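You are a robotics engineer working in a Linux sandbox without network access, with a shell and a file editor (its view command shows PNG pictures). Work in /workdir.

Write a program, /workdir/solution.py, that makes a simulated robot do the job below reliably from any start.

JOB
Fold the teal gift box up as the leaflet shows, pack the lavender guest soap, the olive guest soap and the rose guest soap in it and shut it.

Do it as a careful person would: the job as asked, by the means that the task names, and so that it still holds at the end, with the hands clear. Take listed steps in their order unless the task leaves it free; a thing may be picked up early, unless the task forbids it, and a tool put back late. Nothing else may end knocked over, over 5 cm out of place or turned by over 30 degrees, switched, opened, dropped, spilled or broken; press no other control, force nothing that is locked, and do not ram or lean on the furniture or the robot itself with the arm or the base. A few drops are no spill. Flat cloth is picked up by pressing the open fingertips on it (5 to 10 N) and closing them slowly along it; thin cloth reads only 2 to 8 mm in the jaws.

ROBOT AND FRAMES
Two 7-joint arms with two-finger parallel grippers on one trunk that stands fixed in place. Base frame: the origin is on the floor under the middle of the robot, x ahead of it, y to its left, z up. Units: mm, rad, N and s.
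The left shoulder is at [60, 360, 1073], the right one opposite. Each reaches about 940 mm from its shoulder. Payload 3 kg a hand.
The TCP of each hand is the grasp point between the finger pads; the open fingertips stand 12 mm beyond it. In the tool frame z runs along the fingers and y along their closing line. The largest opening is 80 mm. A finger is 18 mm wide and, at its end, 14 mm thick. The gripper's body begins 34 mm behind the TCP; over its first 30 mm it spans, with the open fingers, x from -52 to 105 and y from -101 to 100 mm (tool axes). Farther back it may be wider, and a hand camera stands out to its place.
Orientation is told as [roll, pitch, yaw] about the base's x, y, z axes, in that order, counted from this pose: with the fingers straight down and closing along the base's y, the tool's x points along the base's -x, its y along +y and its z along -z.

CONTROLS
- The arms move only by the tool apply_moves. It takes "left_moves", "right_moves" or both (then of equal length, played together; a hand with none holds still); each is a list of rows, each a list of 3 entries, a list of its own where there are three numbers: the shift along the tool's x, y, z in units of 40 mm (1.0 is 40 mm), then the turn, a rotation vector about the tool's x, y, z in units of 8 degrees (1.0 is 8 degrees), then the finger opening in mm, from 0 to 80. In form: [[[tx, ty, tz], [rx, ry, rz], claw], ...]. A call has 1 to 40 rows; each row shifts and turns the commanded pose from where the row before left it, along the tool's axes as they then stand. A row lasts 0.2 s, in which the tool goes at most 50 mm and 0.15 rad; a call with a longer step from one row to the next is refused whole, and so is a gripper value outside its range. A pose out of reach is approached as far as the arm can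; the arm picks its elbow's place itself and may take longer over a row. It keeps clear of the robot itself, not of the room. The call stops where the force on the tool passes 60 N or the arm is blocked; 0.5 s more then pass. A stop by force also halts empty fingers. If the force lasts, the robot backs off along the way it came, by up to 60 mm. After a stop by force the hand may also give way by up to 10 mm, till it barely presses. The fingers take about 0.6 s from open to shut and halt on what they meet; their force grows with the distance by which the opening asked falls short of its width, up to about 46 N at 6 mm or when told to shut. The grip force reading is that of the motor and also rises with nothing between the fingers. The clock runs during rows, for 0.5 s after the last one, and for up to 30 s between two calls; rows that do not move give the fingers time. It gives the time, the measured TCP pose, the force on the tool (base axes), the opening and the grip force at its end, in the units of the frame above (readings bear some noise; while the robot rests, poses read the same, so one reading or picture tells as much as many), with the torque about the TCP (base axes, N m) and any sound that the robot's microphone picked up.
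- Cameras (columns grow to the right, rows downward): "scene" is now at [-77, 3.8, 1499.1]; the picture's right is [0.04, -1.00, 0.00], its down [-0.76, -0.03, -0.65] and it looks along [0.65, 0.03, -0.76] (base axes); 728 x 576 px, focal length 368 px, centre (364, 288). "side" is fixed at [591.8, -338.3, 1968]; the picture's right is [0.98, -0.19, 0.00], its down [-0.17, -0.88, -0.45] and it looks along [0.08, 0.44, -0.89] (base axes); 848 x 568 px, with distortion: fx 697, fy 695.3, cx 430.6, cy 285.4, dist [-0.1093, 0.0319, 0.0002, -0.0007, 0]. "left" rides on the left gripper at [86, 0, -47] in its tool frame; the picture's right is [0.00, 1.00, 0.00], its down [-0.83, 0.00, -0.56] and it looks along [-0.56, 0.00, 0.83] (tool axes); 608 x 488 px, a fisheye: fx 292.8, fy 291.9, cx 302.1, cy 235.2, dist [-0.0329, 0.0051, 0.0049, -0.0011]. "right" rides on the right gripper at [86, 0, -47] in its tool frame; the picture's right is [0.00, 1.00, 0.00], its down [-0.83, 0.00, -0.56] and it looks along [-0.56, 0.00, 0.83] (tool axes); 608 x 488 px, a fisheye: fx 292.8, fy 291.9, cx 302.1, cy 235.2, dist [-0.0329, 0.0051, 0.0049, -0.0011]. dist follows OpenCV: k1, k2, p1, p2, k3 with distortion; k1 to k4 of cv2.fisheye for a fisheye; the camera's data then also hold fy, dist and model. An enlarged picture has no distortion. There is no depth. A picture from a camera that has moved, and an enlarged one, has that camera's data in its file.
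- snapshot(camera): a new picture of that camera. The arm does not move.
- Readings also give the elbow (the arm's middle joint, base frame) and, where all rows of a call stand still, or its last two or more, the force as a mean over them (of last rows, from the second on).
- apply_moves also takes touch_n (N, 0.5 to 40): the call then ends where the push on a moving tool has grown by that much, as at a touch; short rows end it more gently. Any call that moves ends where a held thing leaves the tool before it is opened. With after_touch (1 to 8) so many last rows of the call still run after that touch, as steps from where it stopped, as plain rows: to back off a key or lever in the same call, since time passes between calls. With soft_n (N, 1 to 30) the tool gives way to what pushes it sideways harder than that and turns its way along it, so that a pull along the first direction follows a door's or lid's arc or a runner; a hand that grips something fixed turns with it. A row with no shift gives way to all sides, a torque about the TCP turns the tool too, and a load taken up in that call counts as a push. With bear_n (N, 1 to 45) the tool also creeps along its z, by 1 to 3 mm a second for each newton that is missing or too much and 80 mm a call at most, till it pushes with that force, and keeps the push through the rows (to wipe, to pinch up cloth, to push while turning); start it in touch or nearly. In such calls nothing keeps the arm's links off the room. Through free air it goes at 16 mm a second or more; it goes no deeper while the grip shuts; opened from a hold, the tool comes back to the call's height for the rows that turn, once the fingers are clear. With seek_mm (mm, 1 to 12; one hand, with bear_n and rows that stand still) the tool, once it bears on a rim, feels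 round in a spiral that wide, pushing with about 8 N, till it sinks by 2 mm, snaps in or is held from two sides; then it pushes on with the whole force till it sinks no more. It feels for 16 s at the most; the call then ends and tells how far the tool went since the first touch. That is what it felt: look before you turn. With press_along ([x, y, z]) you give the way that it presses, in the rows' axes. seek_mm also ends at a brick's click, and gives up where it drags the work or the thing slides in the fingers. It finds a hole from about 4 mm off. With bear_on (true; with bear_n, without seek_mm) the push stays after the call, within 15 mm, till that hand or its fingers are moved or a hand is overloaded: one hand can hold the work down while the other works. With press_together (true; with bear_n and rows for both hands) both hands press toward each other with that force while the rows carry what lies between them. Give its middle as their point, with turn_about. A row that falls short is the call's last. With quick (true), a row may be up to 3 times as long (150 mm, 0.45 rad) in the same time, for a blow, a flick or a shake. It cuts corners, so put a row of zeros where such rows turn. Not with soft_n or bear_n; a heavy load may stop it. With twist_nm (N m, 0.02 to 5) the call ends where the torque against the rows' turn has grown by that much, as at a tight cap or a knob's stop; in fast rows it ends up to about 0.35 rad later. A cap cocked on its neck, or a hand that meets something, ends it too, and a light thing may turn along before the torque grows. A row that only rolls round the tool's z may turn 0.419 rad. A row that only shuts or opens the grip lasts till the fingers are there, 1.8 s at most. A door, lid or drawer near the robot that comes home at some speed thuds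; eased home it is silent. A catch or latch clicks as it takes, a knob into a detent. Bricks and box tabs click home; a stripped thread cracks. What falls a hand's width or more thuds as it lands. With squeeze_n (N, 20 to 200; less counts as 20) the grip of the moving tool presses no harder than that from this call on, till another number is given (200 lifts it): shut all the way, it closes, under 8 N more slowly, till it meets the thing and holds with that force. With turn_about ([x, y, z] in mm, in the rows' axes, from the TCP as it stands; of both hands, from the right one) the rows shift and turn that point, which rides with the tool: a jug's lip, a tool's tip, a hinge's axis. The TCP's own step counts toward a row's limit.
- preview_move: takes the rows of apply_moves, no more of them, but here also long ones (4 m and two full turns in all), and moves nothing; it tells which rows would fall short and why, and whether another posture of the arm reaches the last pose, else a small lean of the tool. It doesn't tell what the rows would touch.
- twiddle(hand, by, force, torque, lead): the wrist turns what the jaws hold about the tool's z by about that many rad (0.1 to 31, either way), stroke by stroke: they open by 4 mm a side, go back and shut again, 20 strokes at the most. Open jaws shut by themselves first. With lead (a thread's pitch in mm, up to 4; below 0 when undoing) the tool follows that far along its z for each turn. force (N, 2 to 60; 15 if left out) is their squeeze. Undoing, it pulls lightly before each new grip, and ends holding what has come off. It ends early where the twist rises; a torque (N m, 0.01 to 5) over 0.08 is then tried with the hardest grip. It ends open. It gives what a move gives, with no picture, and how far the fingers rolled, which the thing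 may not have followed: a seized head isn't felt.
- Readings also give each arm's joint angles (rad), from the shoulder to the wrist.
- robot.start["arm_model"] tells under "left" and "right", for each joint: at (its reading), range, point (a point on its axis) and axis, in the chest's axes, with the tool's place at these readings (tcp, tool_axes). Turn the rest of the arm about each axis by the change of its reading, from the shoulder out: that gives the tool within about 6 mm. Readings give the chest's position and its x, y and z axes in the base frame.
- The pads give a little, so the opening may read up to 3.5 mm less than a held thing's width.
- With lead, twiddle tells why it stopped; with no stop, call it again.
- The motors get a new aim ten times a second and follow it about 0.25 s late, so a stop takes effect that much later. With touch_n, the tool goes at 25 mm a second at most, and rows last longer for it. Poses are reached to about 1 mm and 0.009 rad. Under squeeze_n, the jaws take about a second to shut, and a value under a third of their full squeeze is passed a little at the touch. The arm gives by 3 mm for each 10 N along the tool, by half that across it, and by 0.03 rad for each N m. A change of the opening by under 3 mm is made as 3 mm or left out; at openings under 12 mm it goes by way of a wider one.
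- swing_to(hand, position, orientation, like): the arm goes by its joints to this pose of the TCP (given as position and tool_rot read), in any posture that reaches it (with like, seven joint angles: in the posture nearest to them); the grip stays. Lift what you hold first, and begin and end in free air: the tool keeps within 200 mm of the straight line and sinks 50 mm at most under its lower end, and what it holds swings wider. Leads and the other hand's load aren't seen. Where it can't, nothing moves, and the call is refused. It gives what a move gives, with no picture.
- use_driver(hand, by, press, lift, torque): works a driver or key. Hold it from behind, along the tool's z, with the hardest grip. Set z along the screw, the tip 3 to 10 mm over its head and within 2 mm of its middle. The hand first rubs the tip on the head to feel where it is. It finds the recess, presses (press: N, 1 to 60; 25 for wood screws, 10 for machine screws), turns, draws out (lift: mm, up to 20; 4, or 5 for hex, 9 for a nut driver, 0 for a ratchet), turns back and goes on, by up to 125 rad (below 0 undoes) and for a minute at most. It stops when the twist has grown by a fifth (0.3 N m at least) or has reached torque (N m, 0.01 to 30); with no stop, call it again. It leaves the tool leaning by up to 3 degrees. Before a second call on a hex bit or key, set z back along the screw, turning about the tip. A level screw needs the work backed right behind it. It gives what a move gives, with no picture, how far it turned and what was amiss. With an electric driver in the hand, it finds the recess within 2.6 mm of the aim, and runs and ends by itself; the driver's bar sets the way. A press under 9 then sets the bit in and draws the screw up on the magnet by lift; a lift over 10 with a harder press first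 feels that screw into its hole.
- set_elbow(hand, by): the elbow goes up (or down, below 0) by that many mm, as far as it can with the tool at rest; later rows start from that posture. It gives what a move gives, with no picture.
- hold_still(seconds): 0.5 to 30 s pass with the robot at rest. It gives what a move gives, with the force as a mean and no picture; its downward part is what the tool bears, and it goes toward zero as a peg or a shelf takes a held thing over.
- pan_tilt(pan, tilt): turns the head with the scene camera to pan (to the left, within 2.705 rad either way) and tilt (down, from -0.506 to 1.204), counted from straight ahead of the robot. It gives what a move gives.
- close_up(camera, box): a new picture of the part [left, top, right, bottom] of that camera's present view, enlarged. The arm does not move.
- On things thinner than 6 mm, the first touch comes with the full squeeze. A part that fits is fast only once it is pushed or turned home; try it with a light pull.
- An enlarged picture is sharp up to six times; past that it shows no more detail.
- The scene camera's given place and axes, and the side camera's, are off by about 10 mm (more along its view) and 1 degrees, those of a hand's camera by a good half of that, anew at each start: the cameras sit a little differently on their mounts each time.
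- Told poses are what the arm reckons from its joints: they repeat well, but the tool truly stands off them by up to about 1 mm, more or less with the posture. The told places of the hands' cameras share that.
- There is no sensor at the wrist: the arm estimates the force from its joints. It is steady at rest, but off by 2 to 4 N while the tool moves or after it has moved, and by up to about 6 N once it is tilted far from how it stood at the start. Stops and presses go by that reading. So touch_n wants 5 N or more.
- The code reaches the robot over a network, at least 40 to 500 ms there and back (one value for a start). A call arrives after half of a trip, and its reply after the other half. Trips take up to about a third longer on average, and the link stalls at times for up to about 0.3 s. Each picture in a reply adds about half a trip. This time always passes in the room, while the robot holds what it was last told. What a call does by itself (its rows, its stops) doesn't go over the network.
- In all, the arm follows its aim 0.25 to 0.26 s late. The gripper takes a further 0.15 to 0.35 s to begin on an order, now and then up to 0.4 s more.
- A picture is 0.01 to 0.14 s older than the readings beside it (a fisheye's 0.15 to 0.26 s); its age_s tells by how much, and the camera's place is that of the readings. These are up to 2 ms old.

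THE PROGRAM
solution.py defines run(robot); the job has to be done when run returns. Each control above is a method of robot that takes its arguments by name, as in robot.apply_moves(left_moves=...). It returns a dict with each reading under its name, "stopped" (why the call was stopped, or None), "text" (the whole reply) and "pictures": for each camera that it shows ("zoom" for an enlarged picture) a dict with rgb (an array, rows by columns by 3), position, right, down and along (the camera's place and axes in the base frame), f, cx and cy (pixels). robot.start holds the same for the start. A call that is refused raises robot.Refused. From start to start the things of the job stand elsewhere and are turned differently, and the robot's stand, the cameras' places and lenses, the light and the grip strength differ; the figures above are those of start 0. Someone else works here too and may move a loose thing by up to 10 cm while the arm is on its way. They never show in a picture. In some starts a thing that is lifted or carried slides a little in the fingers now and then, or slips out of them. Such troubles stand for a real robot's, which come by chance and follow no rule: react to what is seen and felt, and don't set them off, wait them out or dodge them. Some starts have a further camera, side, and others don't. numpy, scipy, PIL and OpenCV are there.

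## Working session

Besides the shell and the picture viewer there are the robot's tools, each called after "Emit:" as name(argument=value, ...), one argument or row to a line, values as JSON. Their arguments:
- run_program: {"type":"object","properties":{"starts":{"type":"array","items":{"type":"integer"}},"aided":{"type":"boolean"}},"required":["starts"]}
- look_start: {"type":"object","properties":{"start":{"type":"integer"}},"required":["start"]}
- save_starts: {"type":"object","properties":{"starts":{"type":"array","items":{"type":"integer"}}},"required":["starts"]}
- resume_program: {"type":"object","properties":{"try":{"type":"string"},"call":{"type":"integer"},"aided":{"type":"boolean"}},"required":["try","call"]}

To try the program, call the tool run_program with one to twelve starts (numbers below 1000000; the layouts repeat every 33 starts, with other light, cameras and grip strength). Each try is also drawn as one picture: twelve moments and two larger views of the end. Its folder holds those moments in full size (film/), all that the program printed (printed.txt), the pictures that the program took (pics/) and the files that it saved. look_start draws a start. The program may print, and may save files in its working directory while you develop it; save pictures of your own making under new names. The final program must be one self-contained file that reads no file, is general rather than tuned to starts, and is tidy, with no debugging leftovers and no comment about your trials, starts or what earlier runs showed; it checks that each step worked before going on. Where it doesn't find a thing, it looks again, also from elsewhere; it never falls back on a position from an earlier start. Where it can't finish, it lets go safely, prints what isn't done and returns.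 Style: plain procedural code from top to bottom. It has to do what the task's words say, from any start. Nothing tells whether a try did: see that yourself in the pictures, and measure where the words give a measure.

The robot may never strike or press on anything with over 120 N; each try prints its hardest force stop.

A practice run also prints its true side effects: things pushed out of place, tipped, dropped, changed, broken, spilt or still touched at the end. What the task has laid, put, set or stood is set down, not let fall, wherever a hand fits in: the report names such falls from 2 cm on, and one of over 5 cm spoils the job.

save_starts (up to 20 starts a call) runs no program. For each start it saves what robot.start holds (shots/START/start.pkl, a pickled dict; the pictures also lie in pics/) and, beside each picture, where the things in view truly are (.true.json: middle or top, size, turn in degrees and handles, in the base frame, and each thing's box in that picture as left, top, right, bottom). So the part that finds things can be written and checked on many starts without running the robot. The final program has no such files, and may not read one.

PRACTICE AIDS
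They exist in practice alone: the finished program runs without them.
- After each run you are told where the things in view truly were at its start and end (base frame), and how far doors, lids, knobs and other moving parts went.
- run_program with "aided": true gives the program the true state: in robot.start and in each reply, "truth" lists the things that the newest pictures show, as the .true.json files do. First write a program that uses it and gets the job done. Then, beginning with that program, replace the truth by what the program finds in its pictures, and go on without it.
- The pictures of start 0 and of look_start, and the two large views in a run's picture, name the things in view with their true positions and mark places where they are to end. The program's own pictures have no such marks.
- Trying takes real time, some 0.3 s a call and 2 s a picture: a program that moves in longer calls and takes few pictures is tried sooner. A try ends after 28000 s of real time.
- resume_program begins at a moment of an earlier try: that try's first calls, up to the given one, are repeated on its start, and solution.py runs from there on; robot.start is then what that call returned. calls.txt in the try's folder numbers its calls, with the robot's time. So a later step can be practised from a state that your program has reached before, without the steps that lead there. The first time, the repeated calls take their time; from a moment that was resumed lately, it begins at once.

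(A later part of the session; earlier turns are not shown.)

```bash
cd /workdir && cat src/p4_look.py src/p7_soaps.py src/p8_run.py
```

```text
# ---------------------------------------------------------------- finding the box

def mount_unknowns(camera):
    return [(S.mount[camera], k, 10 if k < 3 else 1) for k in range(6)]


def fit_box(view, unknowns, reach):
    return fit(view, tealness(view.rgb), box_faces, unknowns, reach)


def box_close_up():
    return close_up(np.vstack(box_faces()), 60)


def view_from_above(hand, point, aside=0, turn=0, height=185):
    """A view of a point on the table from the hand's camera."""
    out = point[:2] - SHOULDER[hand]
    heading = heading_of(out) + 180
    out = out + (85 * toward(heading + turn) + aside * toward(heading + 90))[:2]
    place = SHOULDER[hand] + out * np.clip(length(out), 330, 740) / length(out)
    travel(hand, spot((*place, S.box["z"] + height), attitude(heading + turn), 80, within=np.eye(4)), elbow_out=False)
    return snapshot(hand)


def views_of_the_table():
    """One view after another, for as long as something is not found."""
    S.scene = snapshot("scene")
    yield S.scene
    for hand, x, y in (("right", 560, -200), ("left", 650, 50), ("left", 600, 350)):
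        yield view_from_above(hand, np.array([x, y]), height=230)
        park(hand)


def read_creases(view, panels):
    """Finds how far these panels are folded, up to the angles given, and gives the share of the outline seen."""
    teal = tealness(view.rgb) > 0
    for name, most in 3 * list(panels.items()):
        scores = {}
        for S.box[name] in np.linspace(0, most, 19):
            scores[S.box[name]] = overlap(view, box_faces(), teal) + S.box[name] / 20000
        S.box[name] = max(scores, key=scores.get)
    return fit_box(view, place_unknowns(S.box) + [(S.box, name, 1) for name in panels], 8)


def expect(angles):
    """Notes how far panels are about to be folded, for the next look to check."""
    S.box.update(angles)
    S.unchecked.update(angles)


def half_folded():
    return {name: angle / 2 for name, angle in S.unchecked.items() if name in PANELS}


def match_box():
    """Tries the box as expected, a little out of place and half folded. Gives the best share seen and that box."""
    park(*HANDS)
    before, view, trials = dict(S.box), box_close_up(), []
    panels = {name: angle for name, angle in S.unchecked.items() if name in PANELS}
    stances = (0, 1) if "tipped" in S.unchecked else [S.box["tipped"]]
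    for shape, tipped, reach in product(({}, half_folded()), stances, (5, 30)):
        S.box.update({**before, **shape}, tipped=tipped)
        fit_box(view, place_unknowns(S.box), reach)
        trials.append((read_creases(view, panels) - 0.03 * bool(shape), dict(S.box)))
    S.box.update(before)
    return best_of(trials)


def look():
    """Finds where the box is now, and how far the panels that were last worked on are folded."""
    before, sprung = dict(S.box), {**S.box, **half_folded()}
    trials = [(0.6, None), match_box()]
    if best_of(trials)[0] < 0.72:
        S.unchecked = {**{name: before[name] for name in PANELS if before[name]}, **S.unchecked}
        trials.append(match_box())
        for view in views_of_the_table():
            for shape in (before, sprung):
                S.box.update(shape)
                trials += [match_box()] if search_box(view, True) else []
            if best_of(trials)[1]:
                break
    found = best_of(trials)[1]
    S.box.update(found or before)
    if not found:
        raise Stuck("the box is not to be seen as it should be")
    S.unchecked = {}


def align_scene_camera():
    """Corrects the scene camera's place so that it shows the box where the left hand's camera did."""
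    park(*HANDS)
    view = box_close_up()
    fit_box(view, mount_unknowns("scene")[3:], 45)
    return fit_box(view, mount_unknowns("scene"), 10) > 0.6


def survey():
    """Finds the flat blank, feels the table's height, and uses the blank to correct the cameras' places."""
    S.mount = {camera: np.zeros(6) for camera in ("scene", *HANDS)}
    for hand in HANDS:
        out = tool(hand)[:2, 3] - SHOULDER[hand]
        go(hand, (frame((*(out * (340 / length(out) - 1)), 0)) @ tool(hand), 80))
    park(*HANDS)
    if not any(search_box(view, view.camera != "scene") for view in views_of_the_table()):
        raise Stuck("the flat box is nowhere to be seen")
    park(*HANDS)
    first_view = box_close_up()
    fit_box(first_view, place_unknowns(S.box) + [(S.box, "z", 50)], 15)
    middle = carried(ground_frame(), BALANCE)
    travel("left", spot(middle + 70 * UP, attitude(180), 0, within=np.eye(4)))
    touch_down("left", 120, step=4)
    rise("left", where("left")[2] + 8)
    touch_down("left", 30, step=1)
    S.box["z"] += where("left")[2] - CARD - 0.6

    views = [view_from_above("left", middle, aside, turn) for aside, turn in ((100, 50), (-100, 50), (0, -110))]
    fit_box(views[2], place_unknowns(S.box), 45)
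    for width in np.geomspace(25, 3, 8):
        matches = [match_outline(view, tealness(view.rgb), box_faces, width) for view in views]
        adjust(place_unknowns(S.box) + mount_unknowns("left"), [misses for misses, _ in matches], width / 3)
    if (min(share for _, share in matches) < 0.5 or not align_scene_camera()
            or match_outline(first_view, tealness(first_view.rgb), box_faces, 8)[1] < 0.6):
        raise Stuck("the views of the flat box do not agree")
    map_table()


# ---------------------------------------------------------------- the soaps

# Tints are the logarithms of red and of blue over green.
SOAPS = {"lavender": (0.15, 0.33), "olive": (-0.29, -0.26), "rose": (0.32, 0.15)}
SURROUNDINGS = [(0.17, -0.25), (0.18, -0.5), (0, 0), (-0.67, 0), (-0.35, 0)]  # wood, grey things and the box
SOAP_SIZES = [(60, 36, 21), (60, 21, 36)]
BOARD_THICKNESS = 10
BETWEEN_EARS = 30  # farther from the box's middle, opening fingers would wedge against a back ear


def soap_middle(soap):
    return np.array([soap[key] for key in "xyz"])


def soap_faces(soap):
    pose = frame(soap_middle(soap), soap["yaw"] * UP)
    half = np.array(soap["size"]) / 2 - 0.7  # its edges are rounded
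    ring = np.array([(1, -1, 0), (1, 1, 0), (-1, 1, 0), (-1, -1, 0)])
    top, bottom = carried(pose, (ring + UP) * half), carried(pose, (ring - UP) * half)
    return [top, bottom[::-1]] + [np.array([bottom[k - 1], bottom[k], top[k], top[k - 1]]) for k in range(4)]


def in_box(point):
    return (abs(carried(np.linalg.inv(ground_frame()), point)[:2]) < (90, 52)).all()


def tints(view):
    """The tint of each pixel of a view, and that of the table in it."""
    tint = np.log((view.rgb[..., ::2] + 4) / (view.rgb[..., 1:2] + 4))
    bare = MAP_CORNER + CELL * np.argwhere((S.inside > 30) & (S.room > 60))[::5, ::-1]
    pixels = project(view, np.insert(bare.astype(float), 2, S.box["z"], -1))[None]
    colours = sample(view.rgb, pixels, 0)
    seen = (colours.min(-1) > 30) & (tealness(colours) < 0)
    return tint, np.median(sample(tint, pixels, 0)[seen], 0) if seen.any() else SURROUNDINGS[0]


def true_tints(view):
    """A view's tints without its camera's colour cast. The whole room, as the scene camera shows it, is grey."""
    (room, table), (tint, table_here) = tints(S.scene), tints(view)
    return tint - table_here + table - np.median(room, (0, 1))


def likeness(tint, name, colour):
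    """Above zero where a tint is nearer to this soap's colour than to any other."""
    others = SURROUNDINGS + [SOAPS[other_name] for other_name in SOAPS if other_name != name]
    return (np.min([length(tint - rival) for rival in others], 0) - length(tint - colour)).astype(np.float32)


def spot_soap(view, name):
    """The soap as a view shows it, or None."""
    tint, best = true_tints(view), (0, None)
    patches = broad_parts((likeness(tint, name, SOAPS[name]) > 0) & (view.rgb.max(-1) > 40), 5)
    _, labels, stats, centres = cv2.connectedComponentsWithStats(patches)
    for label in 1 + np.argsort(-stats[1:, cv2.CC_STAT_AREA])[:8]:
        middle = seen_at(view, centres[label], S.box["z"] + 20)
        area = stats[label, cv2.CC_STAT_AREA] * scale(view, middle) ** 2
        if not 700 < area < 6000 or mapped(S.inside, middle[:2]) < -20:
            continue
        field = likeness(tint, name, np.median(tint[labels == label], 0))
        ground = S.box["z"] + (CARD if in_box(middle) else BOARD_THICKNESS)
        for size, yaw in product(SOAP_SIZES, range(0, 180, 45)):
            soap = dict(zip("xyz", seen_at(view, centres[label], ground + size[2] / 2)), yaw=yaw, size=size)
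            height = [] if view.camera == "scene" else [(soap, "z", 3)]
            score = fit(view, field, partial(soap_faces, soap), place_unknowns(soap) + height, 16)
            score += overlap(view, soap_faces(soap), labels == label) - 0.05 * SOAP_SIZES.index(size)
            best = best_of([best, (score - (1.0 if in_box(middle) else 1.25), soap)])
    return best[1]


def soap_views(name):
    """Close views of the table, from where the soap was last seen outward, and then views from the hands."""
    park(*HANDS)
    tiles = np.mgrid[450:1000:250, -750:800:250].reshape(2, -1).T
    tiles = tiles[mapped(S.inside, tiles) > -100]
    last = soap_middle(S.soaps[name])[:2] if name in S.soaps else box_place()[:2]
    for tile in [last] + sorted(tiles, key=lambda tile: length(tile - last)):
        yield close_up(np.array([[*tile, S.box["z"]]]), 210)
    for beside_box in ((0, 0, 0), (150, -60, 0), (0, -150, 0)):
        yield view_from_above("right", carried(ground_frame(), beside_box), turn=90, height=200)
    yield from (view for view in views_of_the_table() if view.camera != "scene")


def find_soap(name):
    for view in soap_views(name):
        soap = spot_soap(view, name)
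        if soap:
            S.soaps[name] = soap
            return soap_middle(soap)
    raise Stuck(f"the {name} soap is not to be seen")


def arm_stretch(hand, pose):
    """The distance from the shoulder to the wrist."""
    out = carried(pose, (0, 0, -207)) - [*SHOULDER[hand], S.read["chest position"][2]]
    return np.hypot(out @ pose[:3, 2], length(out @ pose[:3, :2]) - 88)


def crowding(pose, opening, points):
    """How far these points reach into the hand or into a margin round it."""
    x, y, z = carried(np.linalg.inv(pose), points).T
    behind_tips = TIP[2] - z
    thickness = np.interp(behind_tips, [0, 34], [FINGER_THICKNESS, 25.5])
    fingers = [FINGER_HALF_WIDTH - abs(x), opening / 2 + thickness - abs(y), behind_tips]
    palm = [35 - abs(x), 102 - abs(y), behind_tips - 46]
    camera = [81 - abs(x - 29), 45 - abs(y), behind_tips - 46]
    return max(0, 4 + np.min([fingers, palm, camera], 1).max())


def choose_grasp(name, hands):
    """The grasp on a soap that keeps clearest of other things and is as upright as the arm's reach allows."""
    soap, grasps = S.soaps[name], []
    faces = box_faces() + [soap_faces(S.soaps[other_name])[0] for other_name in S.soaps if other_name != name]
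    edges = np.vstack([np.linspace(face, np.roll(face, 1, 0), 20).reshape(-1, 3) for face in faces])
    edges = edges[np.argsort(length(edges - soap_middle(soap)))[:1500]]
    places = {depth: free_place(name, depth / 2) for depth in soap["size"][:2]}
    for turn, lean, sideways, gap in product((-90, 90, 0, 180), range(-8, 41, 4), range(-12, 13, 4), (20, 9)):
        width, depth = soap["size"][:2] if turn % 180 else soap["size"][1::-1]
        height = max(8 - soap["size"][2] / 2, soap["size"][2] / 2 - 16) + abs(lean) / 12
        aside = np.clip(places[depth] - np.clip(places[depth], -BETWEEN_EARS, BETWEEN_EARS), 6 - depth / 2, depth / 2 - 6)
        pose, opening = spot((aside, 0, height), attitude(0, (-lean, sideways)), width + gap,
                             within=frame(soap_middle(soap), (soap["yaw"] + turn) * UP))
        cost = abs(lean) + 2 * abs(sideways) + 12 * crowding(pose, opening, edges) - 2.5 * width - gap
        for hand in hands:
            stretch, twist = arm_stretch(hand, pose), abs(wrist_turn(hand, pose))
            strain = 5 * max(0, stretch - 698) + 5 * max(0, twist - 150) + twist / 60 + stretch / 50
            grasps.append(SimpleNamespace(cost=cost + strain, hand=hand, pose=pose, opening=opening, lean=lean,
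                                          size=(depth, width, soap["size"][2])))
    return min(grasps, key=lambda grasp: grasp.cost)


def short_of(grasp, distance, opening=None):
    return grasp.pose @ frame((0, 0, -distance)), grasp.opening if opening is None else opening


def holds(grasp):
    width = S.read[grasp.hand + "_gripper_width"]
    return width > 17 and abs(width - grasp.size[1]) < 17


def take_soap(name):
    """Looks at the soap from close by and takes it."""
    for _ in range(4):
        grasp = choose_grasp(name, HANDS)
        park(other(grasp.hand))
        travel(grasp.hand, short_of(grasp, 90, 80), elbow_out=False)
        soap = spot_soap(snapshot(grasp.hand), name)
        if soap is None:
            break
        earlier, S.soaps[name] = grasp, soap
        grasp = choose_grasp(name, [grasp.hand])
        if length(grasp.pose[:3, 3] - earlier.pose[:3, 3]) > 25:
            continue
        travel(grasp.hand, short_of(grasp, 70), 70)
        go(grasp.hand, short_of(grasp, 45))
        if not move(grasp.hand, short_of(grasp, 0), step=5, touch_n=8):
            move(grasp.hand, shifted(grasp.hand, 2 * UP))
            if length(tool(grasp.hand)[:3, 3] - grasp.pose[:3, 3]) > 8:
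                raise Stuck(f"the fingers did not get down beside the {name} soap")
        grip(grasp.hand, 0)
        if not holds(grasp):
            raise Stuck(f"the fingers did not get the {name} soap")
        grasp.middle = carried(np.linalg.inv(tool(grasp.hand)), soap_middle(soap)) * [1, 0, 1]
        return grasp
    raise Stuck(f"the {name} soap is not where it was seen")


def free_place(name, half_width):
    """The x in the box at which a soap keeps clear of the other soaps, and of the sides where the wings go."""
    places = np.arange(half_width - 80, 81 - half_width)
    gaps = [np.full(len(places), 6)]
    for other_name, soap in S.soaps.items():
        if other_name != name and in_box(soap_middle(soap)):
            x = carried(np.linalg.inv(ground_frame()), soap_faces(soap)[0])[:, 0]
            gaps.append(np.maximum(x.min() - places, places - x.max()) - half_width)
    return places[np.argmax(np.min(gaps, 0) - np.maximum(abs(places) - 42, 0) / 5 + places / 100)]


def lay_soap(name, grasp):
    """Carries the held soap low over the front wall and sets it down in the box."""
    def over(heading, height):
        return spot((x, 7, height), attitude(heading), 0, grasp.middle)

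    # A soap that was taken at a slant comes down on one edge and settles away from the camera.
    hand, lean, (half_width, _, half_height) = grasp.hand, grasp.lean, np.array(grasp.size) / 2
    x = free_place(name, half_width) - half_width * (1 - cos(lean)) * np.sign(lean) - half_height * sin(lean)
    hang = half_height * cos(lean) + half_width * abs(sin(lean))
    low = RIM + hang + 10
    go(hand, (tool(hand) @ frame((0, 0, -30)), 0), step=10)
    behind_box = where(hand)[1] > 30
    travel(hand, over(heading_of(tool(hand)[:3, 0]) - S.box["yaw"], low), None if behind_box else low)
    travel(hand, over(180, low), RIM)
    if not holds(grasp):
        raise Stuck(f"the {name} soap slipped out of the fingers")
    move(hand, over(180, CARD + hang - 1), step=4, touch_n=10)
    if not holds(grasp) or where(hand, grasp.middle)[2] > hang + 30:
        raise Stuck(f"the {name} soap was not set down in the box")
    width = S.read[hand + "_gripper_width"]
    grip(hand, min(80, width + 6))
    move(hand, shifted(hand, 20 * UP), step=5)
    if grip(hand, width - 14) > width - 8:
        raise Stuck("the box came up with the fingers")
    rise(hand, 85)


def pack_soap(name):
    """Lays a soap in the box. One that has fallen in is taken up once more to be set in its place."""
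    for other_name in SOAPS.keys() - S.soaps.keys():
        find_soap(other_name)
    if in_box(find_soap(name)):
        if name in S.settled:
            return
        S.settled.add(name)
    S.unchecked = {"back wall": BACK_BEND}
    grasp = take_soap(name)
    try:
        lay_soap(name, grasp)
    except Stuck:
        if holds(grasp):
            travel(grasp.hand, short_of(grasp, 90, 0))
            move(grasp.hand, short_of(grasp, 0, 0), step=5, touch_n=8)
        raise
    S.settled.add(name)
    look()
    if not in_box(find_soap(name)):
        raise Stuck(f"the {name} soap is not in the box")


def check_soaps():
    for name in SOAPS:
        pack_soap(name)


# ---------------------------------------------------------------- the job

def let_go():
    """Opens the hands where they are and draws them back."""
    for hand in sorted(HANDS, key=lambda hand: length(S.read[hand + "_ft_force"])):
        S.aim[hand] = tool(hand)
        width = S.read[hand + "_gripper_width"]
        if width > S.opening[hand] + 30:
            move(hand, shifted(hand, -where(hand)[2] * UP), step=4, touch_n=8)
        if width > S.opening[hand] + 2:
            grip(hand, min(80, width + 20))
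        if where(hand)[2] < 170:
            move(hand, (tool(hand) @ frame((0, 0, -45)), S.opening[hand]), step=10)
            grip(hand, 80)
            rise(hand, 120)


def attempt(step, *arguments):
    """Does a step, and where that fails lets go, looks at the box again and starts the step anew."""
    for tries_left in (3, 2, 1, 0):
        try:
            if tries_left < 3 and step is not survey:
                look()
            return step(*arguments)
        except (Stuck, S.robot.Refused) as trouble:
            print(f"{step.__name__}: {trouble}")
            let_go()
            if tries_left == 0:
                raise


def run(robot):
    S.robot, S.read, S.arm_model = robot, robot.start, robot.start["arm_model"]
    S.clicks, S.unchecked, S.soaps, S.settled = 0, {}, {}, set()
    S.aim = {hand: tool(hand) for hand in HANDS}
    S.opening = dict.fromkeys(HANDS, 80)
    S.box = dict.fromkeys([*PANELS, "x", "y", "yaw", "tipped"], 0.0)
    S.box["z"] = min(tool(hand)[2, 3] for hand in HANDS) - 240
    steps = [("finding the flat box", survey), ("bringing it within reach", place_blank)]
    steps += [(f"folding the {hand} side", fold_side, hand) for hand in HANDS]
    steps += [(f"folding the {hand} ears", fold_ears, hand) for hand in HANDS]
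    steps += [("rolling the front wall", roll_front), ("turning the box", bring_tray, FOR_LID),
              ("folding the back wall", fold_back_wall), ("laying the lid on the table", bring_tray, FOR_WINGS)]
    steps += [("folding a wing", fold_wing, hand) for hand in HANDS]
    steps += [("folding the flap", fold_flap), ("standing the box on its floor", bring_tray, FOR_LID)]
    steps += [(f"packing the {name} soap", pack_soap, name) for name in SOAPS]
    steps += [("checking that all soaps are in", check_soaps), ("shutting the lid", shut_lid)]
    for number, (_, *step) in enumerate(steps):
        try:
            attempt(*step)
        except (Stuck, robot.Refused):
            print("Not done:", ", ".join(words for words, *_ in steps[number:]))
            return
    print("The box is folded, packed and shut.")
```

```bash
cd /workdir && cat src/tail.py b.sh r.sh x.sh l.sh rf.sh; ls runs | tail -30
```

```text
import sys as _sys, time as _time, pickle as _pickle, traceback as _tb
np.set_printoptions(suppress=True,precision=1,linewidth=200)
ABBR={"left side":"LS","right side":"RS","left front ear":"LFE","right front ear":"RFE","left back ear":"LBE","right back ear":"RBE","front wall":"FW","wall top":"WT","inner wall":"IW","back wall":"BW","lid":"LID","left lid wing":"LW","right lid wing":"RW","lid flap":"FL"}
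TR={}; SHOWN={}
def log(*a):
    with open('log.txt','a') as f: print(*a,file=f)
class Spy:
    def __init__(s,r): s.r=r; s.start=r.start; s.Refused=r.Refused; s.n=0; s.t=0
    def __getattr__(s,name):
        def call(**kw):
            fs=[f.name for f in _tb.extract_stack()][:-1]; fs=fs[len(fs)-fs[::-1].index('run'):]
            try: r=getattr(s.r,name)(**kw)
            except s.Refused as e: log('## REFUSED',s.n,name,e); raise
            s.n+=1; s.t=r.get('clock',s.t)
            for t in r.get('truth') or []: TR[t['name'].replace('teal gift box','box')]=t
            now={a:round(TR['box '+k]['now']) for k,a in ABBR.items() if 'box '+k in TR}
            for k,t in TR.items():
                if k=='box' or 'soap' in k: now[k[:4]]=(*[round(v) for v in t['centre']],round(t['yaw']),round(t.get('tilt',0)))
            ch=[k for k in now if k not in SHOWN or np.abs(np.subtract(now[k],SHOWN[k])).max()>1]; SHOWN.update({k:now[k] for k in ch})
            o=[f'{s.n} t{s.t:.0f}','/'.join(f for f in fs if f not in('play','move','go','<genexpr>','<listcomp>','attempt','stage','_run'))[-40:]]
            if 'left_position' in r and hasattr(S,'box'):
                S.read=r
                for h in HANDS:
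                    if h+'_moves' in kw: o+=[h[0].upper(),where(h),'F',np.round(ground_frame()[:3,:3].T@r[h+'_ft_force']).astype(int),f"g{r[h+'_gripper_width']:.1f}"]
            if r.get('stopped'): o+=['touch' if 'as much as was asked' in r['stopped'] else 'STOP:'+r['stopped'][26:150]]
            o+=['SHORT:'+l.split('can: ')[-1][:110] for l in r['text'].split('\n') if 'out of reach' in l]
            if name=='swing_to': o+=['swing',kw['hand'],np.array(r[kw['hand']+'_joint angles'])]
            if r.get('heard'): o+=['HEARD',r['heard']]
            with open('text.txt','a') as f: print(s.n,[l for l in r['text'].split('\n') if not l.startswith(('left_','right_','chest','head','clock')) or 'joint a' in l or 'elbow' in l],file=f)
            log(*o,*[f'{k}={now[k]}'.replace(' ','') for k in ch]); return r
        return call
def cmp(tag):
    if 'box' not in TR: return log('##',tag,S.robot.n,box_place(),' '.join(f"{a}={S.box[k.replace('lid ','')]:.0f}" for k,a in ABBR.items()))
    T=TR['box']; c=carried(tray_frame(),[0,0,1.5])
    log('##',tag,S.robot.n,f't{S.robot.t:.0f}',np.round(box_place()),'err',np.array([*(c-T['centre']),wrap(S.box['yaw']-T['yaw'])]),' '.join(f"{a}={S.box[k.replace('lid ','')]:.0f}/{TR['box '+k]['now']:.0f}" for k,a in ABBR.items() if 'box '+k in TR and (k.replace('lid ','') in S.unchecked or abs(S.box[k.replace('lid ','')]-TR['box '+k]['now'])>8)))
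_rc=read_creases; _lk=look; LQ=[]
def read_creases(view,panels):
    q=_rc(view,panels); LQ.append((q,view)); return q
def look():
    LQ.clear(); un=dict(S.unchecked)
    try: _lk()
    finally:
        view=LQ[-1][1]; u2,S.unchecked=S.unchecked,un; cmp('look '+'/'.join(f'{max(a for a,_ in LQ[k:k+2]):.2f}' for k in range(0,min(16,len(LQ)),2))+(f" tip{S.box['tipped']:.0f}" if S.box['tipped'] else '')); S.unchecked=u2
        im=view.rgb.astype(np.uint8); _pickle.dump((SimpleNamespace(**{**vars(view),'rgb':im}),dict(S.box),S.mount,TR),open(f'look{S.robot.n:03d}.pkl','wb'))
        for f in box_faces(): cv2.polylines(im,[np.round(project(view,f)).astype(np.int32)],True,(255,255,0))
        cv2.imwrite(f'look{S.robot.n:03d}.jpg',im[...,::-1])
def keep(): _pickle.dump({k:(SimpleNamespace(**{**vars(v),'rgb':v.rgb.astype(np.uint8)}) if k=='scene' else v) for k,v in vars(S).items() if k not in('robot','read')},open(f'state{S.robot.n:03d}.pkl','wb'))
_ss=spot_soap
def spot_soap(view,name):
    r=_ss(view,name); t=TR.get(name+' guest soap')
    if not r: log('## soap',name,view.camera,'none')
    if r:
        log('## soap',name,view.camera,np.round([r[k] for k in 'xyz']),r['size'][1],*(['err',np.array([r[k] for k in 'xyz'])-t['centre'],round(wrap(r['yaw']-t['yaw'],180),1)] if t else []))
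    if 1:
        im=view.rgb.astype(np.uint8); _pickle.dump((SimpleNamespace(**{**vars(view),'rgb':im}),dict(S.box),S.mount,TR),open(f'soap{S.robot.n:03d}.pkl','wb'))
    return r
_at=attempt; FIRST=0; LAST=99; NSTEP=[0]
def attempt(step,*a):
    NSTEP[0]+=1
    if NSTEP[0]==FIRST: vars(S).update(STATE); S.scene=snapshot('scene'); wait(0.5)
    if not FIRST<=NSTEP[0]<=LAST: return
    _at(step,*a); keep(); log('## done',NSTEP[0],step.__name__,S.robot.n,f't{S.robot.t:.0f}')
_print=print
def print(*a,**k):
    if not k: log('## PRINT',*a)
    _print(*a,**k)
_run=run; N0=0
def run(robot):
    spy=Spy(robot); spy.n=N0; spy.start={'arm_model':None,**spy.start}; _run(spy)
#!/bin/bash
cd /workdir; cat src/p*.py src/tail.py src/$1.py > solution.py; python -c "import ast;ast.parse(open('solution.py').read())"; date
#!/bin/bash
# r.sh try-folder first-step [last-step] ['extra statements']   (resumes after the step before first-step)
cd /workdir; python - "$@" <<'F'
import sys,zlib,re
d,first=sys.argv[1],int(sys.argv[2]); last=int(sys.argv[3]) if len(sys.argv)>3 else 99
n=int(re.search(rf'## done {first-1} \w+ (\d+)',open(f'runs/{d}/log.txt').read())[1])
z=zlib.compress(open(f'runs/{d}/state{n:03d}.pkl','rb').read())
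open('src/m2.py','w').write(f"STATE=_pickle.loads(__import__('zlib').decompress({z!r})); FIRST={first}; LAST={last}; N0={n}\n"+(sys.argv[4] if len(sys.argv)>4 else '')+'\n')
print('resume',d,n)
F
./b.sh m2
#!/bin/bash
# x.sh try-folder state-number call-number 'statements'
cd /workdir; python - "$@" <<'F'
import sys,zlib,textwrap
d,n,c=sys.argv[1],int(sys.argv[2]),int(sys.argv[3])
z=zlib.compress(open(f'runs/{d}/state{n:03d}.pkl','rb').read())
open('src/m2.py','w').write(f"STATE=_pickle.loads(__import__('zlib').decompress({z!r}))\ndef run(robot):\n    vars(S).update(STATE); S.robot=Spy(robot); S.robot.n={c}; wait(0.5); S.aim={{h:tool(h) for h in HANDS}}; S.opening={{h:min(80,S.read[h+'_gripper_width']) for h in HANDS}}\n"+textwrap.indent(sys.argv[4],'    ')+'\n')
F
./b.sh m2
#!/bin/bash
sed -E 's/^([0-9]+) t[0-9]+ ([a-z_]+\/)*/\1 /; s/  */ /g; s/\[ /[/g' | cut -c1-${1:-150}
#!/bin/bash
grep -E 'roll_front|## look|PRINT' runs/$1/log.txt | awk '/roll_front/{f=1} f' | grep -v -E 'swing|travel|close_up|rise|hold_down|come_down' | ./l.sh 130 | sed 's/box=.*//' | head -${2:-44}
040_start4
041_start4
042_start4
043_start4
044_start4
045_start0
045_start3
045_start47
045_start7
046_start0
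046_start17
046_start3
046_start47
047_start0
048_start47
049_start0
049_start1
049_start2
049_start4
050_start2
051_start2
052_start2
053_start2
054_start2
055_start10
055_start11
055_start5
055_start6
055_start8
055_start9
```

```bash
cd /workdir && ./rf.sh 055_start10 40; echo ------; ./rf.sh 055_start5 50
```

```text
221 bear R [53.6 -175.9 2.6] F [3 -12 3] g0.0 RFE=75
222 lift_edge R [53.8 -146.3 52.5] F [2 -5 2] g0.0 RFE=67 FW=2 WT=45 IW=16 
223 lift_edge R [52.7 -189.9 31.2] F [0 0 -2] g0.0 WT=19 IW=3
224 roll_front R [65.3 -206.3 5.1] F [1 0 0] g36.0
225 roll_front R [65.9 -152.3 48.5] F [0 -3 1] g35.5 FW=5 WT=58 IW=15
226 roll_front R [66. -72.9 54.5] F [-2 -3 4] g36.1 touch RFE=80 FW=49 WT=87 IW=10
227 roll_front R [65.1 -69.3 51.5] F [-1 -2 2] g35.9 touch LS=83 RS=85 RFE=87 FW=47 WT=99
228 roll_front R [65.2 -60. 63.3] F [-1 -5 4] g36.0 touch LS=78 RS=79 RFE=82 FW=61 WT=79 IW=5
229 roll_front R [63.3 -54.8 56.6] F [-1 -3 6] g36.0 touch LS=86 RS=86 RFE=86 FW=58 WT=95 IW=8
230 roll_front R [63.6 -61.2 62.3] F [-1 -6 6] g36.1 touch LS=79 RS=79 RFE=80 FW=55 WT=87 IW=5
231 roll_front R [63.8 -53.8 54.9] F [0 -2 4] g36.0 touch LS=89 RS=89 RFE=88 WT=100 IW=9
232 roll_front R [63.9 -62.9 58.8] F [-1 -5 6] g36.1 touch LS=81 RS=81 RFE=79 FW=46 WT=95 IW=6 
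233 roll_front R [64.1 -53.2 52.9] F [0 -1 4] g36.1 touch LS=87 RS=87 RFE=101 FW=51 WT=104 IW=10
234 roll_front R [64.3 -61.9 57.2] F [0 -7 7] g36.1 touch RFE=84 FW=41 IW=7
235 roll_front R [65.9 -53.2 48.2] F [1 -6 9] g36.4 touch RFE=86 WT=108
236 roll_front R [66.3 -57.5 52.5] F [3 -25 20] g37.0 LS=91 RS=91 RFE=91 FW=36 WT=119 IW=0 
237 roll_front R [66.6 -51.5 37.4] F [6 -30 31] g39.8 FW=28 WT=124 IW=-2 
238 roll_front R [67.4 -51.2 37.4] F [0 -2 -1] g27.0 STOP:nd): the force on the tool passed its limit at 70 N (the readings are fr
239 roll_front R [64.4 -50. 22.8] F [0 -6 16] g29.8 LS=79 RS=92 LFE=75 RFE=67 FW=0 WT=125 IW=1 
241 roll_front R [64.6 -48. 21.1] F [-1 -2 17] g29.1 FW=0 WT=127 
242 roll_front R [65.5 -56.8 24.5] F [3 -5 19] g25.9 RS=90 RFE=67 FW=7 IW=-7 
243 roll_front R [65.7 -56.4 25.2] F [2 -4 22] g24.4 
244 roll_front R [65.4 -55.8 26.3] F [1 -2 23] g22.6 RS=88 FW=10 BW=-2 
245 roll_front R [64.4 -55. 28.3] F [0 -1 27] g20.2 FW=12 WT=125 
246 roll_front R [63.2 -55.2 29. ] F [-2 -3 29] g19.1 LFE=75 WT=122 IW=-5
247 roll_front R [62.4 -55.3 28.8] F [-5 -5 30] g18.8 FW=14 
248 roll_front R [62.3 -55.7 28.6] F [-4 -9 34] g18.6 RS=86 WT=120
251 touch_down L [-41.3 -57.3 54.6] F [1 1 3] g0.0 touch WT=118 IW=-3
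252 bear L [-41.1 -57.4 51. ] F [-2 2 29] g0.0
253 grip R [61.7 -55.4 31. ] F [1 -3 8] g16.5 WT=116 IW=0
254 roll_front R [61.7 -55. 28.6] F [-5 -5 41] g18.1 
255 roll_front R [61.4 -54.8 25.3] F [-7 -6 43] g20.6 FW=14 WT=119 IW=-3
256 roll_front R [61.2 -54.9 22.4] F [-7 -6 42] g23.1 
257 roll_front R [61.1 -55. 19.7] F [-7 -4 37] g25.2 FW=12 WT=121
258 roll_front R [61.2 -55.1 17. ] F [-6 -3 34] g26.6 RS=88 LFE=73 WT=124 IW=-7 
259 roll_front R [61. -55.4 15. ] F [-7 -1 28] g27.9 FW=9
260 roll_front R [61.2 -56. 12.8] F [-7 0 24] g29.1 LS=81 LFE=69 RFE=64 FW=7 WT=126 IW=-9 
261 grip R [61.5 -56.9 12.5] F [1 -1 -1] g31.9 LS=83 RS=86 LFE=67 FW=4 WT=115 IW=4 
## look 0.41/0.87 270 t658 [508. 197. -58.] err [-1.2 0.4 -1.2 0.2] LFE=76/67 RFE=76/58 FW=14/14 WT=90/75 IW=89/2
## PRINT roll_front: the tabs did not click home
------
257 bear R [53.1 -173.2 2.1] F [2 -11 3] g0.0 RFE=76 
258 lift_edge R [53. -144.8 51.5] F [1 -6 1] g0.0 RFE=65 FW=2 WT=45 IW=15
259 lift_edge R [52.7 -189.8 30.6] F [0 2 -1] g0.0 FW=0 WT=18 IW=2
260 roll_front R [65.6 -205.9 5.2] F [-1 -1 -2] g36.0
261 roll_front R [65.7 -152.5 49.1] F [0 -4 0] g35.4 WT=62 IW=14
262 roll_front R [66.6 -63.3 57. ] F [1 0 4] g36.1 touch LS=74 RFE=86 FW=64 WT=76 IW=7
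263 roll_front R [65.9 -58.3 55.2] F [1 -3 4] g35.8 touch LS=82 RS=82 RFE=90 FW=67 WT=85
264 roll_front R [66.1 -48.9 61.8] F [3 -8 32] g33.4 LS=78 RS=79 RFE=92 FW=82 WT=62 IW=3
265 roll_front R [65.7 -40.9 51.7] F [5 -5 46] g36.7 LS=90 RS=89 FW=84 WT=93 IW=6
266 roll_front R [65.3 -43.8 56.2] F [1 2 0] g36.1 STOP:nd): the force on the tool passed its limit at 65 N (the readings are from
267 roll_front R [66. -42.9 52.5] F [0 2 2] g36.3 touch LS=90 RS=90 WT=94
268 roll_front R [65.7 -50.6 51.1] F [1 -1 8] g36.7 LS=79 RS=79 RFE=79 FW=48 WT=90 IW=9 
269 roll_front R [64.1 -44.3 50.2] F [1 0 4] g36.1 touch LS=90 RS=90 LFE=88 RFE=88 FW=43 WT=106 
270 roll_front R [66.4 -48.8 49.2] F [0 -2 4] g36.4 LS=77 RS=77 RFE=76 WT=90 IW=7
271 roll_front R [64.7 -44.2 49.3] F [0 -1 3] g36.1 touch LS=89 RS=90 LFE=91 RFE=90 FW=41 WT=108 IW=9 
272 roll_front R [65.7 -48.5 47. ] F [-1 0 2] g36.1 LS=76 RS=76 LFE=73 RFE=73 FW=43 WT=89 IW=6
273 roll_front R [64.8 -43.2 47.2] F [2 -10 32] g34.3 LS=89 RS=89 LFE=93 RFE=93 FW=40 WT=110 IW=8 
274 roll_front R [67.5 -50.7 35.2] F [0 -1 6] g36.4 LS=82 RS=83 LFE=79 RFE=78 FW=31 WT=104
## PRINT roll_front: the inner wall does not go down over the ears
## look 0.94/0.93 287 t619 [649. 82. -79.] err [-0.4 -0.5 0.1 -0.3] FW=35/36 WT=86/64 IW=87/3
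296 roll_front R [65.7 -206.8 5.4] F [1 -1 0] g35.8
297 roll_front R [66.8 -149.9 46.8] F [0 -1 0] g35.8 LS=72 FW=43
298 roll_front R [66.4 -49.5 50.8] F [0 -2 0] g35.6 LS=76 RFE=117 FW=88 WT=70 
299 roll_front R [65.6 -43.6 33.9] F [-1 -2 6] g35.6 LS=90 RS=90 RFE=90 FW=91 WT=99 IW=25
300 roll_front R [66.1 -47. 20.1] F [-3 2 -1] g27.6 STOP:nd): the held thing left the tool; the commanded pose is now the measured
301 roll_front R [66.1 -48.2 18. ] F [-3 3 0] g27.2 STOP:nd): the held thing left the tool; the commanded pose is now the measured
302 roll_front R [65.9 -48.4 18. ] F [-2 2 3] g27.0
305 roll_front R [66.1 -50.6 12.7] F [-3 -1 3] g28.2 IW=59
306 roll_front R [66.2 -58.3 14.3] F [-1 0 -2] g9.2 RS=88 WT=71 IW=109 
307 roll_front R [65.1 -58.3 15.5] F [0 -1 -2] g9.2 LS=88 
310 touch_down L [-42.3 -57.3 55.6] F [0 1 1] g0.0 touch 
311 bear L [-41.5 -56.7 53.6] F [-4 -3 29] g0.0 HEARD click, click WT=80 IW=100
312 grip R [65.6 -59.1 13.1] F [1 2 -6] g9.4
313 grip R [65.4 -59.6 13.5] F [0 1 -1] g30.4 WT=90 IW=89
## look 0.91/0.91 322 t691 [646. 81. -79.] err [-0.1 -0.9 0.1 -0.4] LS=74/90 RS=73/90 LFE=76/90 RFE=76/90 FW=92/89 WT=90/92 IW=90/
## done 7 roll_front 322 t691
## look 0.94/0.94 334 t717 [620. 1. -4.] err [0.4 -1.1 0.1 0.5] 
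## look 0.95/0.95 348 t754 [620. 1. -4.] err [-0.2 -0.7 0.1 -0.4] BW=39/40
## look 0.86/0.86 tip1 360 t783 [789. 99. 95.] err [-0.6 -0.6 0.8 0.1] 
## look 0.85/0.83 tip1 385 t842 [789. 99. 95.] err [-0.8 0.1 -0.2 0.1] RW=98/99
## look 0.76/0.77 tip1 410 t901 [790. 99. 95.] err [-0.5 -0.6 0.8 0. ] LW=99/100
## look 0.77/0.77 tip1 435 t954 [792. 100. 95.] err [1. -0.2 0.8 0.5] FL=69/60
## look 0.63/0.63/0.98/0.86/0.98/0.77/0.99/0.84 451 t983 [618. 2. -5.] err [-0.3 0.6 0.1 -0.1] 
## look 0.99/0.99 482 t1047 [618. 2. -5.] err [-0.3 0.5 0.1 -0. ] BW=40/40
## look 0.98/0.99 505 t1082 [618. 2. -5.] err [-0.4 0.6 0.1 -0. ] BW=40/40
## look 0.98/0.98 529 t1117 [617. 3. -5.] err [0.2 -0.4 0.1 -0.4] BW=35/36
## PRINT shut_lid: the left hand did not get where it was sent (stopped in row 11 (left hand): the force on the tool changed by as
## look 0.98/0.84 557 t1169 [618. 3. -5.] err [-0.2 0.1 0.1 -0.4] BW=47/50 LID=21/19 FL=57/58
## PRINT shut_lid: the left hand did not get where it was sent (stopped in row 11 (left hand): the force on the tool changed by as
## look 0.96/0.92 580 t1218 [619. 3. -5.] err [-0.1 -0.5 0.1 -0.4] BW=47/48 LID=22/20 FL=53/56
```

```bash
cd /workdir && for r in 055_start8 055_start9 055_start11; do ./rf.sh $r 18; echo -----; done
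```

```text
279 bear R [52.9 -161.5 1.8] F [1 0 0] g0.0 RFE=89 WT=-2 IW=-2
280 lift_edge R [53. -194.1 30.7] F [1 0 1] g0.0 RFE=68
285 bear R [52.8 -173.8 -3.9] F [2 -12 0] g0.0 RFE=77 
286 lift_edge R [52.6 -144.8 48.8] F [4 -7 6] g0.0 RFE=68 WT=48 IW=17
287 lift_edge R [52.5 -189. 32.5] F [0 1 -1] g0.0 WT=21 IW=4
288 roll_front R [65.8 -206.3 4.8] F [0 -2 -1] g36.0
289 roll_front R [66.7 -151.8 49.2] F [2 -4 3] g35.4 FW=3 WT=60 IW=15
290 roll_front R [66. -49.5 55.1] F [1 -6 9] g36.5 RFE=104 FW=83 WT=66 IW=8
291 roll_front R [66.4 -44.8 35.6] F [-1 -3 9] g35.7 LS=90 RS=90 RFE=90 FW=89 WT=98 IW=27
292 roll_front R [66.5 -45. 33.5] F [-1 -4 3] g28.6 touch IW=36
293 roll_front R [66.6 -45.7 23. ] F [0 -1 0] g26.5 STOP:nd): the held thing left the tool; the commanded pose is now the measured
294 roll_front R [65.6 -47.8 19.4] F [1 2 7] g25.9 IW=58
297 roll_front R [65.3 -48.4 16. ] F [1 -2 6] g27.2
298 roll_front R [65.7 -57.8 17.2] F [0 -1 3] g9.2 RS=88 WT=70 IW=110 
299 roll_front R [66.1 -56.7 17.2] F [0 0 8] g9.2 LS=88 
302 touch_down L [-41.9 -57. 55.5] F [3 2 0] g0.0 touch
303 bear L [-41.8 -56.2 54.7] F [1 -5 31] g0.0 WT=72 IW=108
304 grip R [66.6 -56.5 16.8] F [-1 3 -2] g9.4 WT=79 IW=101
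-----
235 bear R [53.2 -177.6 1.1] F [-1 -12 3] g0.0 RFE=76
236 lift_edge R [52.8 -149.3 52.2] F [3 -7 4] g0.0 RFE=68 FW=2 WT=45 IW=15 
237 lift_edge R [53.1 -189.9 31. ] F [1 -1 3] g0.0 FW=0 WT=18 IW=2
238 roll_front R [65.1 -206.7 5.2] F [-1 0 3] g35.9
239 roll_front R [66.2 -151.8 47.9] F [0 -4 4] g35.6 FW=8 WT=59 IW=14
240 roll_front R [66.7 -48.3 50.7] F [-1 -5 4] g35.9 LS=77 RS=76 RFE=119 FW=90 WT=67 IW=6
241 roll_front R [65.4 -46.5 53. ] F [-3 -3 5] g35.9 touch LS=81 RS=80 FW=93 WT=69
242 roll_front R [66.5 -47. 50.4] F [-2 -2 6] g36.5 RFE=113 FW=91 WT=67
243 roll_front R [65.7 -44.9 46.4] F [-3 0 7] g36.2 touch LS=89 RS=89 RFE=95 FW=89 WT=87 IW=10
244 roll_front R [65.6 -49.5 50. ] F [0 -3 6] g36.5 LS=85 RS=85 WT=71 IW=7
245 roll_front R [65.9 -44.2 31.5] F [-2 0 8] g35.9 LS=91 RS=91 RFE=93 FW=91 WT=98 IW=28
246 roll_front R [66.6 -48. 16. ] F [-2 0 4] g27.5 STOP:nd): the held thing left the tool; the commanded pose is now the measured 
247 roll_front R [66.6 -48. 16.1] F [1 1 4] g27.5
250 roll_front R [65.2 -50.3 13.8] F [-2 0 5] g28.1 IW=58
251 roll_front R [65.6 -59.1 15.7] F [-1 -3 0] g9.2 RS=88 WT=68 IW=112 
252 roll_front R [65.9 -58.8 15.3] F [-1 -1 3] g9.2 LS=88 
255 touch_down L [-42.5 -57.9 55.4] F [1 -1 2] g0.0 touch
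256 bear L [-42.2 -57.6 54.5] F [-1 -4 27] g0.0
-----
268 bear R [53.4 -175.9 1.1] F [1 -10 0] g0.0 RFE=76 
269 lift_edge R [53.3 -146.6 52.8] F [1 -6 2] g0.0 RFE=68 FW=2 WT=46 IW=15
270 lift_edge R [53. -189.3 32.3] F [0 0 0] g0.0 FW=0 WT=19 IW=2
271 roll_front R [65.2 -206.5 4.8] F [0 0 0] g36.1
272 roll_front R [65.7 -151.1 48.3] F [-1 -4 3] g35.6 FW=5 WT=61 IW=14
273 roll_front R [65.8 -49.1 50.8] F [-2 -5 4] g36.7 LS=77 RS=78 RFE=112 FW=84 WT=74 IW=8
274 roll_front R [66. -42.6 49.1] F [0 -2 4] g36.4 touch LS=89 RS=89 RFE=93 FW=90 WT=84
275 roll_front R [65.4 -48.3 48.8] F [-1 -3 4] g36.4 LS=86 RS=86 FW=86 WT=75
276 roll_front R [66.8 -43.4 31.1] F [-2 2 5] g36.4 LS=90 RS=90 RFE=91 FW=90 WT=98 IW=31
277 roll_front R [67.1 -47.4 15.3] F [0 3 4] g25.8 IW=58
280 roll_front R [66.3 -49.4 12. ] F [-1 -1 1] g27.7 FW=88 WT=84 IW=76 
281 roll_front R [66.2 -58.3 14.7] F [0 -1 -1] g9.2 RS=88 FW=90 WT=71 IW=109 
282 roll_front R [65.2 -58.4 15.8] F [0 0 0] g9.2 LS=88 
285 touch_down L [-41.6 -58. 55.8] F [1 0 0] g0.0 touch 
286 bear L [-41.2 -57.7 54.5] F [1 -4 29] g0.0 WT=74 IW=107
287 grip R [66.5 -58.2 12.8] F [-3 2 -2] g9.5 HEARD click, click WT=80 IW=100
288 grip R [66.6 -58.6 13. ] F [-2 0 1] g30.5 WT=87 IW=92
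## look 0.92/0.91 297 t739 [512. 262. -80.] err [-0.9 1.5 -0.5 -0.1] LS=75/89 RS=75/89 LFE=76/90 RFE=76/90 FW=92/89 WT=90/90 IW=90
-----
```

```bash
cd /workdir && awk '/## done 18/{f=1} f' runs/055_start5/log.txt | ./l.sh 170 | head -24; echo ----; awk '/## done 18/{f=1} f' runs/055_start9/log.txt | ./l.sh 170 | head -24; ls runs/055_start5 runs/055_start5/film | head -80 | tr '\n' ' '
```

```text
## done 18 check_soaps 534 t1117
535 travel R [-148.1 -213.1 288.1] F [2 1 -2] g50.4
536 swing swing right [-0.5 0.4 1. 2.2 0.5 0.5 -1.5]
537 travel R [0.2 -65.1 55.1] F [1 2 -2] g50.4
538 touch_down R [0.2 -65.7 48.6] F [1 1 -1] g50.4 touch
539 bear R [0.3 -65.5 48.2] F [-4 -1 15] g50.7
540 travel L [-185.9 363.1 257.5] F [-2 0 0] g0.0
541 swing swing left [-1.2 0.8 1.3 2.1 -0.1 0.8 -0. ]
542 travel L [0.3 227.3 60. ] F [-1 0 0] g0.0
543 tuck_flap L [-1.1 89.5 108.6] F [0 3 1] g39.8 LBE=89 BW=87 LID=5
544 tuck_flap L [1.1 47.9 74.2] F [-1 5 3] g79.6 touch RBE=90 BW=90 LID=44 FL=55 lave=(660,8,754,-95,0) oliv=(615,11,754,-95,0) rose=(574,14,754,-96,0)
## PRINT shut_lid: the left hand did not get where it was sent (stopped in row 11 (left hand): the force on the tool changed by as much as was asked; the commanded pose n
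545 let_go L [-0.4 73.8 109.1] F [0 0 -1] g80.0 BW=83 LID=29
546 grip L [-0.3 74. 109. ] F [0 0 -1] g80.0
547 rise L [0.4 74.7 120.3] F [0 1 -2] g80.0
548 let_go R [0.7 -88.4 75.8] F [0 0 -1] g50.4
549 grip R [0.5 -89.1 76.6] F [1 0 -1] g80.0
550 rise R [0.2 -89.5 119.1] F [-1 0 -3] g80.0
551 rise L [0.1 73.7 204.7] F [0 0 -2] g80.0 LID=20 FL=57
552 rise R [-0.5 -89.2 203.9] F [0 0 -2] g80.0 RBE=88 BW=50
553 swing swing left [-1.8 1. 2. 2.5 -0.9 1.3 0.8]
554 travel L [-312.1 450. 307.7] F [1 -1 0] g80.0
555 swing swing right [0.4 -0.4 0. 2.5 0. 1. 0.4]
556 travel R [-244.3 -306.5 357.7] F [0 2 -2] g80.0
----
## done 18 check_soaps 468 t927
469 travel R [-112.9 -301.9 295.7] F [-1 0 2] g50.2
470 swing swing right [-0.1 0.4 0.9 2.2 0.4 0.4 -1.3]
471 travel R [-0.3 -64.7 54.9] F [1 -1 1] g50.2
472 touch_down R [-0.1 -65.2 48.4] F [-3 0 2] g50.2 touch
473 bear R [0.1 -65. 48.2] F [-3 1 13] g50.2
474 travel L [-69. 271.1 264.4] F [-1 1 1] g0.0
475 swing swing left [-2.1 0.7 1.7 2.6 -0.1 0.8 -0.1]
476 travel L [-0.2 219.1 72.6] F [-2 -3 4] g0.0
477 tuck_flap L [-0.2 89.8 109. ] F [-2 1 4] g39.7 RBE=89 BW=87 LID=5
478 tuck_flap L [0.8 34.7 59. ] F [-1 0 4] g79.9 LBE=90 BW=90 LID=60
479 tuck_flap R [-0.3 -68.5 50.8] F [-2 -2 2] g50.2
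480 tuck_flap R [-0.9 -64.4 96.4] F [-1 -3 2] g50.2
481 tuck_flap L [0.4 29.1 43.2] F [-1 5 14] g79.9 R [0.9 -55. 56.5] F [-2 -5 2] g50.2 BW=86 LID=80 FL=109 box=(490,187,736,5,0) lave=(532,197,748,96,0) oliv=(491,193,748,
482 tuck_flap R [0.5 -113.3 86.2] F [-1 1 2] g50.2 FL=93 box=(490,185,736,5,0) lave=(531,195,748,95,0) oliv=(490,191,748,95,0) rose=(448,188,748,95,0)
483 rise R [0.3 -113.3 214.6] F [-1 -1 1] g50.2
484 swing swing right [0.5 -0.4 0. 2.5 0. 1. 0.6]
485 travel R [-187.7 -454.8 363.8] F [0 -1 1] g50.2
486 tuck_flap L [-0.5 28.6 31.2] F [-2 -1 7] g79.9 RS=90 BW=88 LID=95 FL=85
487 wait
488 tuck_flap L [-0.4 159.1 63.8] F [-1 -2 2] g79.9 LS=90
489 rise L [0.1 158.8 200.9] F [-2 -1 2] g79.9
490 wait
491 swing swing left [-2.3 1. 2.1 2.7 -0.9 1.3 0.5]
runs/055_start5: calls.txt film film.png log.txt look035.jpg look035.pkl look046.jpg look046.pkl look057.jpg look057.pkl look068.jpg look068.pkl look079.jpg look079.pkl look090.jpg look090.pkl look101.jpg look101.pkl look112.jpg look112.pkl look123.jpg look123.pkl look157.jpg look157.pkl look182.jpg look182.pkl look214.jpg look214.pkl look246.jpg look246.pkl look287.jpg look287.pkl look322.jpg look322.pkl look334.jpg look334.pkl look348.jpg look348.pkl look360.jpg look360.pkl look385.jpg look385.pkl look410.jpg look410.pkl look435.jpg look435.pkl look451.jpg look451.pkl look482.jpg look482.pkl look505.jpg look505.pkl look529.jpg look529.pkl look557.jpg look557.pkl look580.jpg look580.pkl look603.jpg look603.pkl pics printed.txt soap452.pkl soap453.pkl soap454.pkl soap455.pkl soap456.pkl soap457.pkl soap458.pkl soap459.pkl soap460.pkl soap461.pkl soap465.pkl soap483.pkl soap484.pkl soap488.pkl soap506.pkl soap507.pkl soap508.pkl 
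```

```bash
cd /workdir && awk '/## done 4/{f=1} f' runs/055_start10/log.txt | ./l.sh 250 | head -40
```

```text
## done 4 fold_side 115 t285
116 travel R [207.9 -217.7 254.9] F [0 -1 0] g40.0
117 swing swing right [0.3 0.6 0.6 1.9 -0.2 0.7 -1.3]
118 travel R [44.7 -0.8 11.5] F [1 0 -1] g40.0
119 touch_down R [44.8 0.4 6.1] F [0 0 -1] g40.0 touch
120 bear R [44.5 0.9 5.4] F [1 -5 19] g39.9
121 travel L [-231.7 66.8 225.1] F [0 1 0] g80.0
122 swing swing left [-1.7 0.7 1.5 2.7 -1.1 0.6 0.3]
123 travel L [-110.5 64.5 61.9] F [0 0 1] g80.0
124 fold_ear L [-97.5 63.8 14.3] F [-2 0 -1] g80.0 box=(470,186,743,-56,0)
125 fold_ear L [-64.4 41.3 16.4] F [0 2 -1] g80.0 LBE=62
126 grip L [-64.6 41.9 16.9] F [1 3 0] g40.0 LBE=93
127 fold_ear L [-61.6 0.6 11. ] F [2 2 -2] g40.0 LS=75 LBE=151
128 wait
129 fold_ear L [-62. 31.2 17.1] F [0 -1 -1] g40.0 LS=73 LBE=116
130 fold_ear L [-63.6 42.5 16.8] F [1 -2 0] g80.0 LBE=89
131 rise L [-63.6 41.2 100.6] F [1 0 -1] g80.0
132 travel L [-108.7 -63.3 62.2] F [0 0 1] g80.0
133 fold_ear L [-106.9 -62.7 51.3] F [0 -1 -1] g80.0 STOP:nd): the force on the tool passed its limit at 76 N (the readings are from after the stop); the commanded pose is now the me box=(473,184,743,-56,0)
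## PRINT fold_ears: the left hand did not get where it was sent (stopped in row 3 (right hand): the force on the tool passed its limit at 76 N (the readings are from after the stop); the commanded pose is now the measured one)
134 let_go L [-117.1 -62.6 95.3] F [1 0 -2] g80.0
135 grip L [-116.8 -62.5 95.1] F [1 0 -1] g80.0
136 rise L [-116.6 -62.5 119.9] F [1 0 -1] g80.0
137 let_go R [55.1 2.9 49.1] F [0 0 -1] g40.0
138 grip R [55.3 3. 49.4] F [0 0 -1] g80.0
139 rise R [54.9 3.2 120.1] F [0 1 -1] g80.0
140 rise L [-116.5 -62.6 126.7] F [1 0 1] g80.0
141 rise R [54.8 3.3 127.1] F [0 0 -1] g80.0
142 swing swing left [-2.3 1.1 2.2 2.9 -0.9 1.3 0.6]
143 travel L [-310.7 68. 308.2] F [2 2 -2] g80.0
144 swing swing right [0.6 -0.3 0. 2.5 0. 0.9 0.6]
145 travel R [315.7 -362. 356.8] F [0 0 -1] g80.0
146 close_up
## look 0.91/0.91 146 t358 [472. 185. -56.] err [-1.1 -0.4 -1.2 0. ] LS=71/73 LFE=75/-0 LBE=87/88
147 travel R [208.2 -218.7 257.4] F [-1 0 -1] g40.0
148 swing swing right [0.3 0.6 0.6 1.9 -0.1 0.7 -1.3]
149 travel R [45.2 0.7 11.9] F [0 0 -1] g40.0
150 touch_down R [45.6 1.1 5.9] F [-1 -1 0] g40.0 touch
151 bear R [45.5 1.5 5.5] F [0 -6 18] g40.4
152 travel L [-232.3 63.7 224.8] F [1 0 0] g80.0
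```

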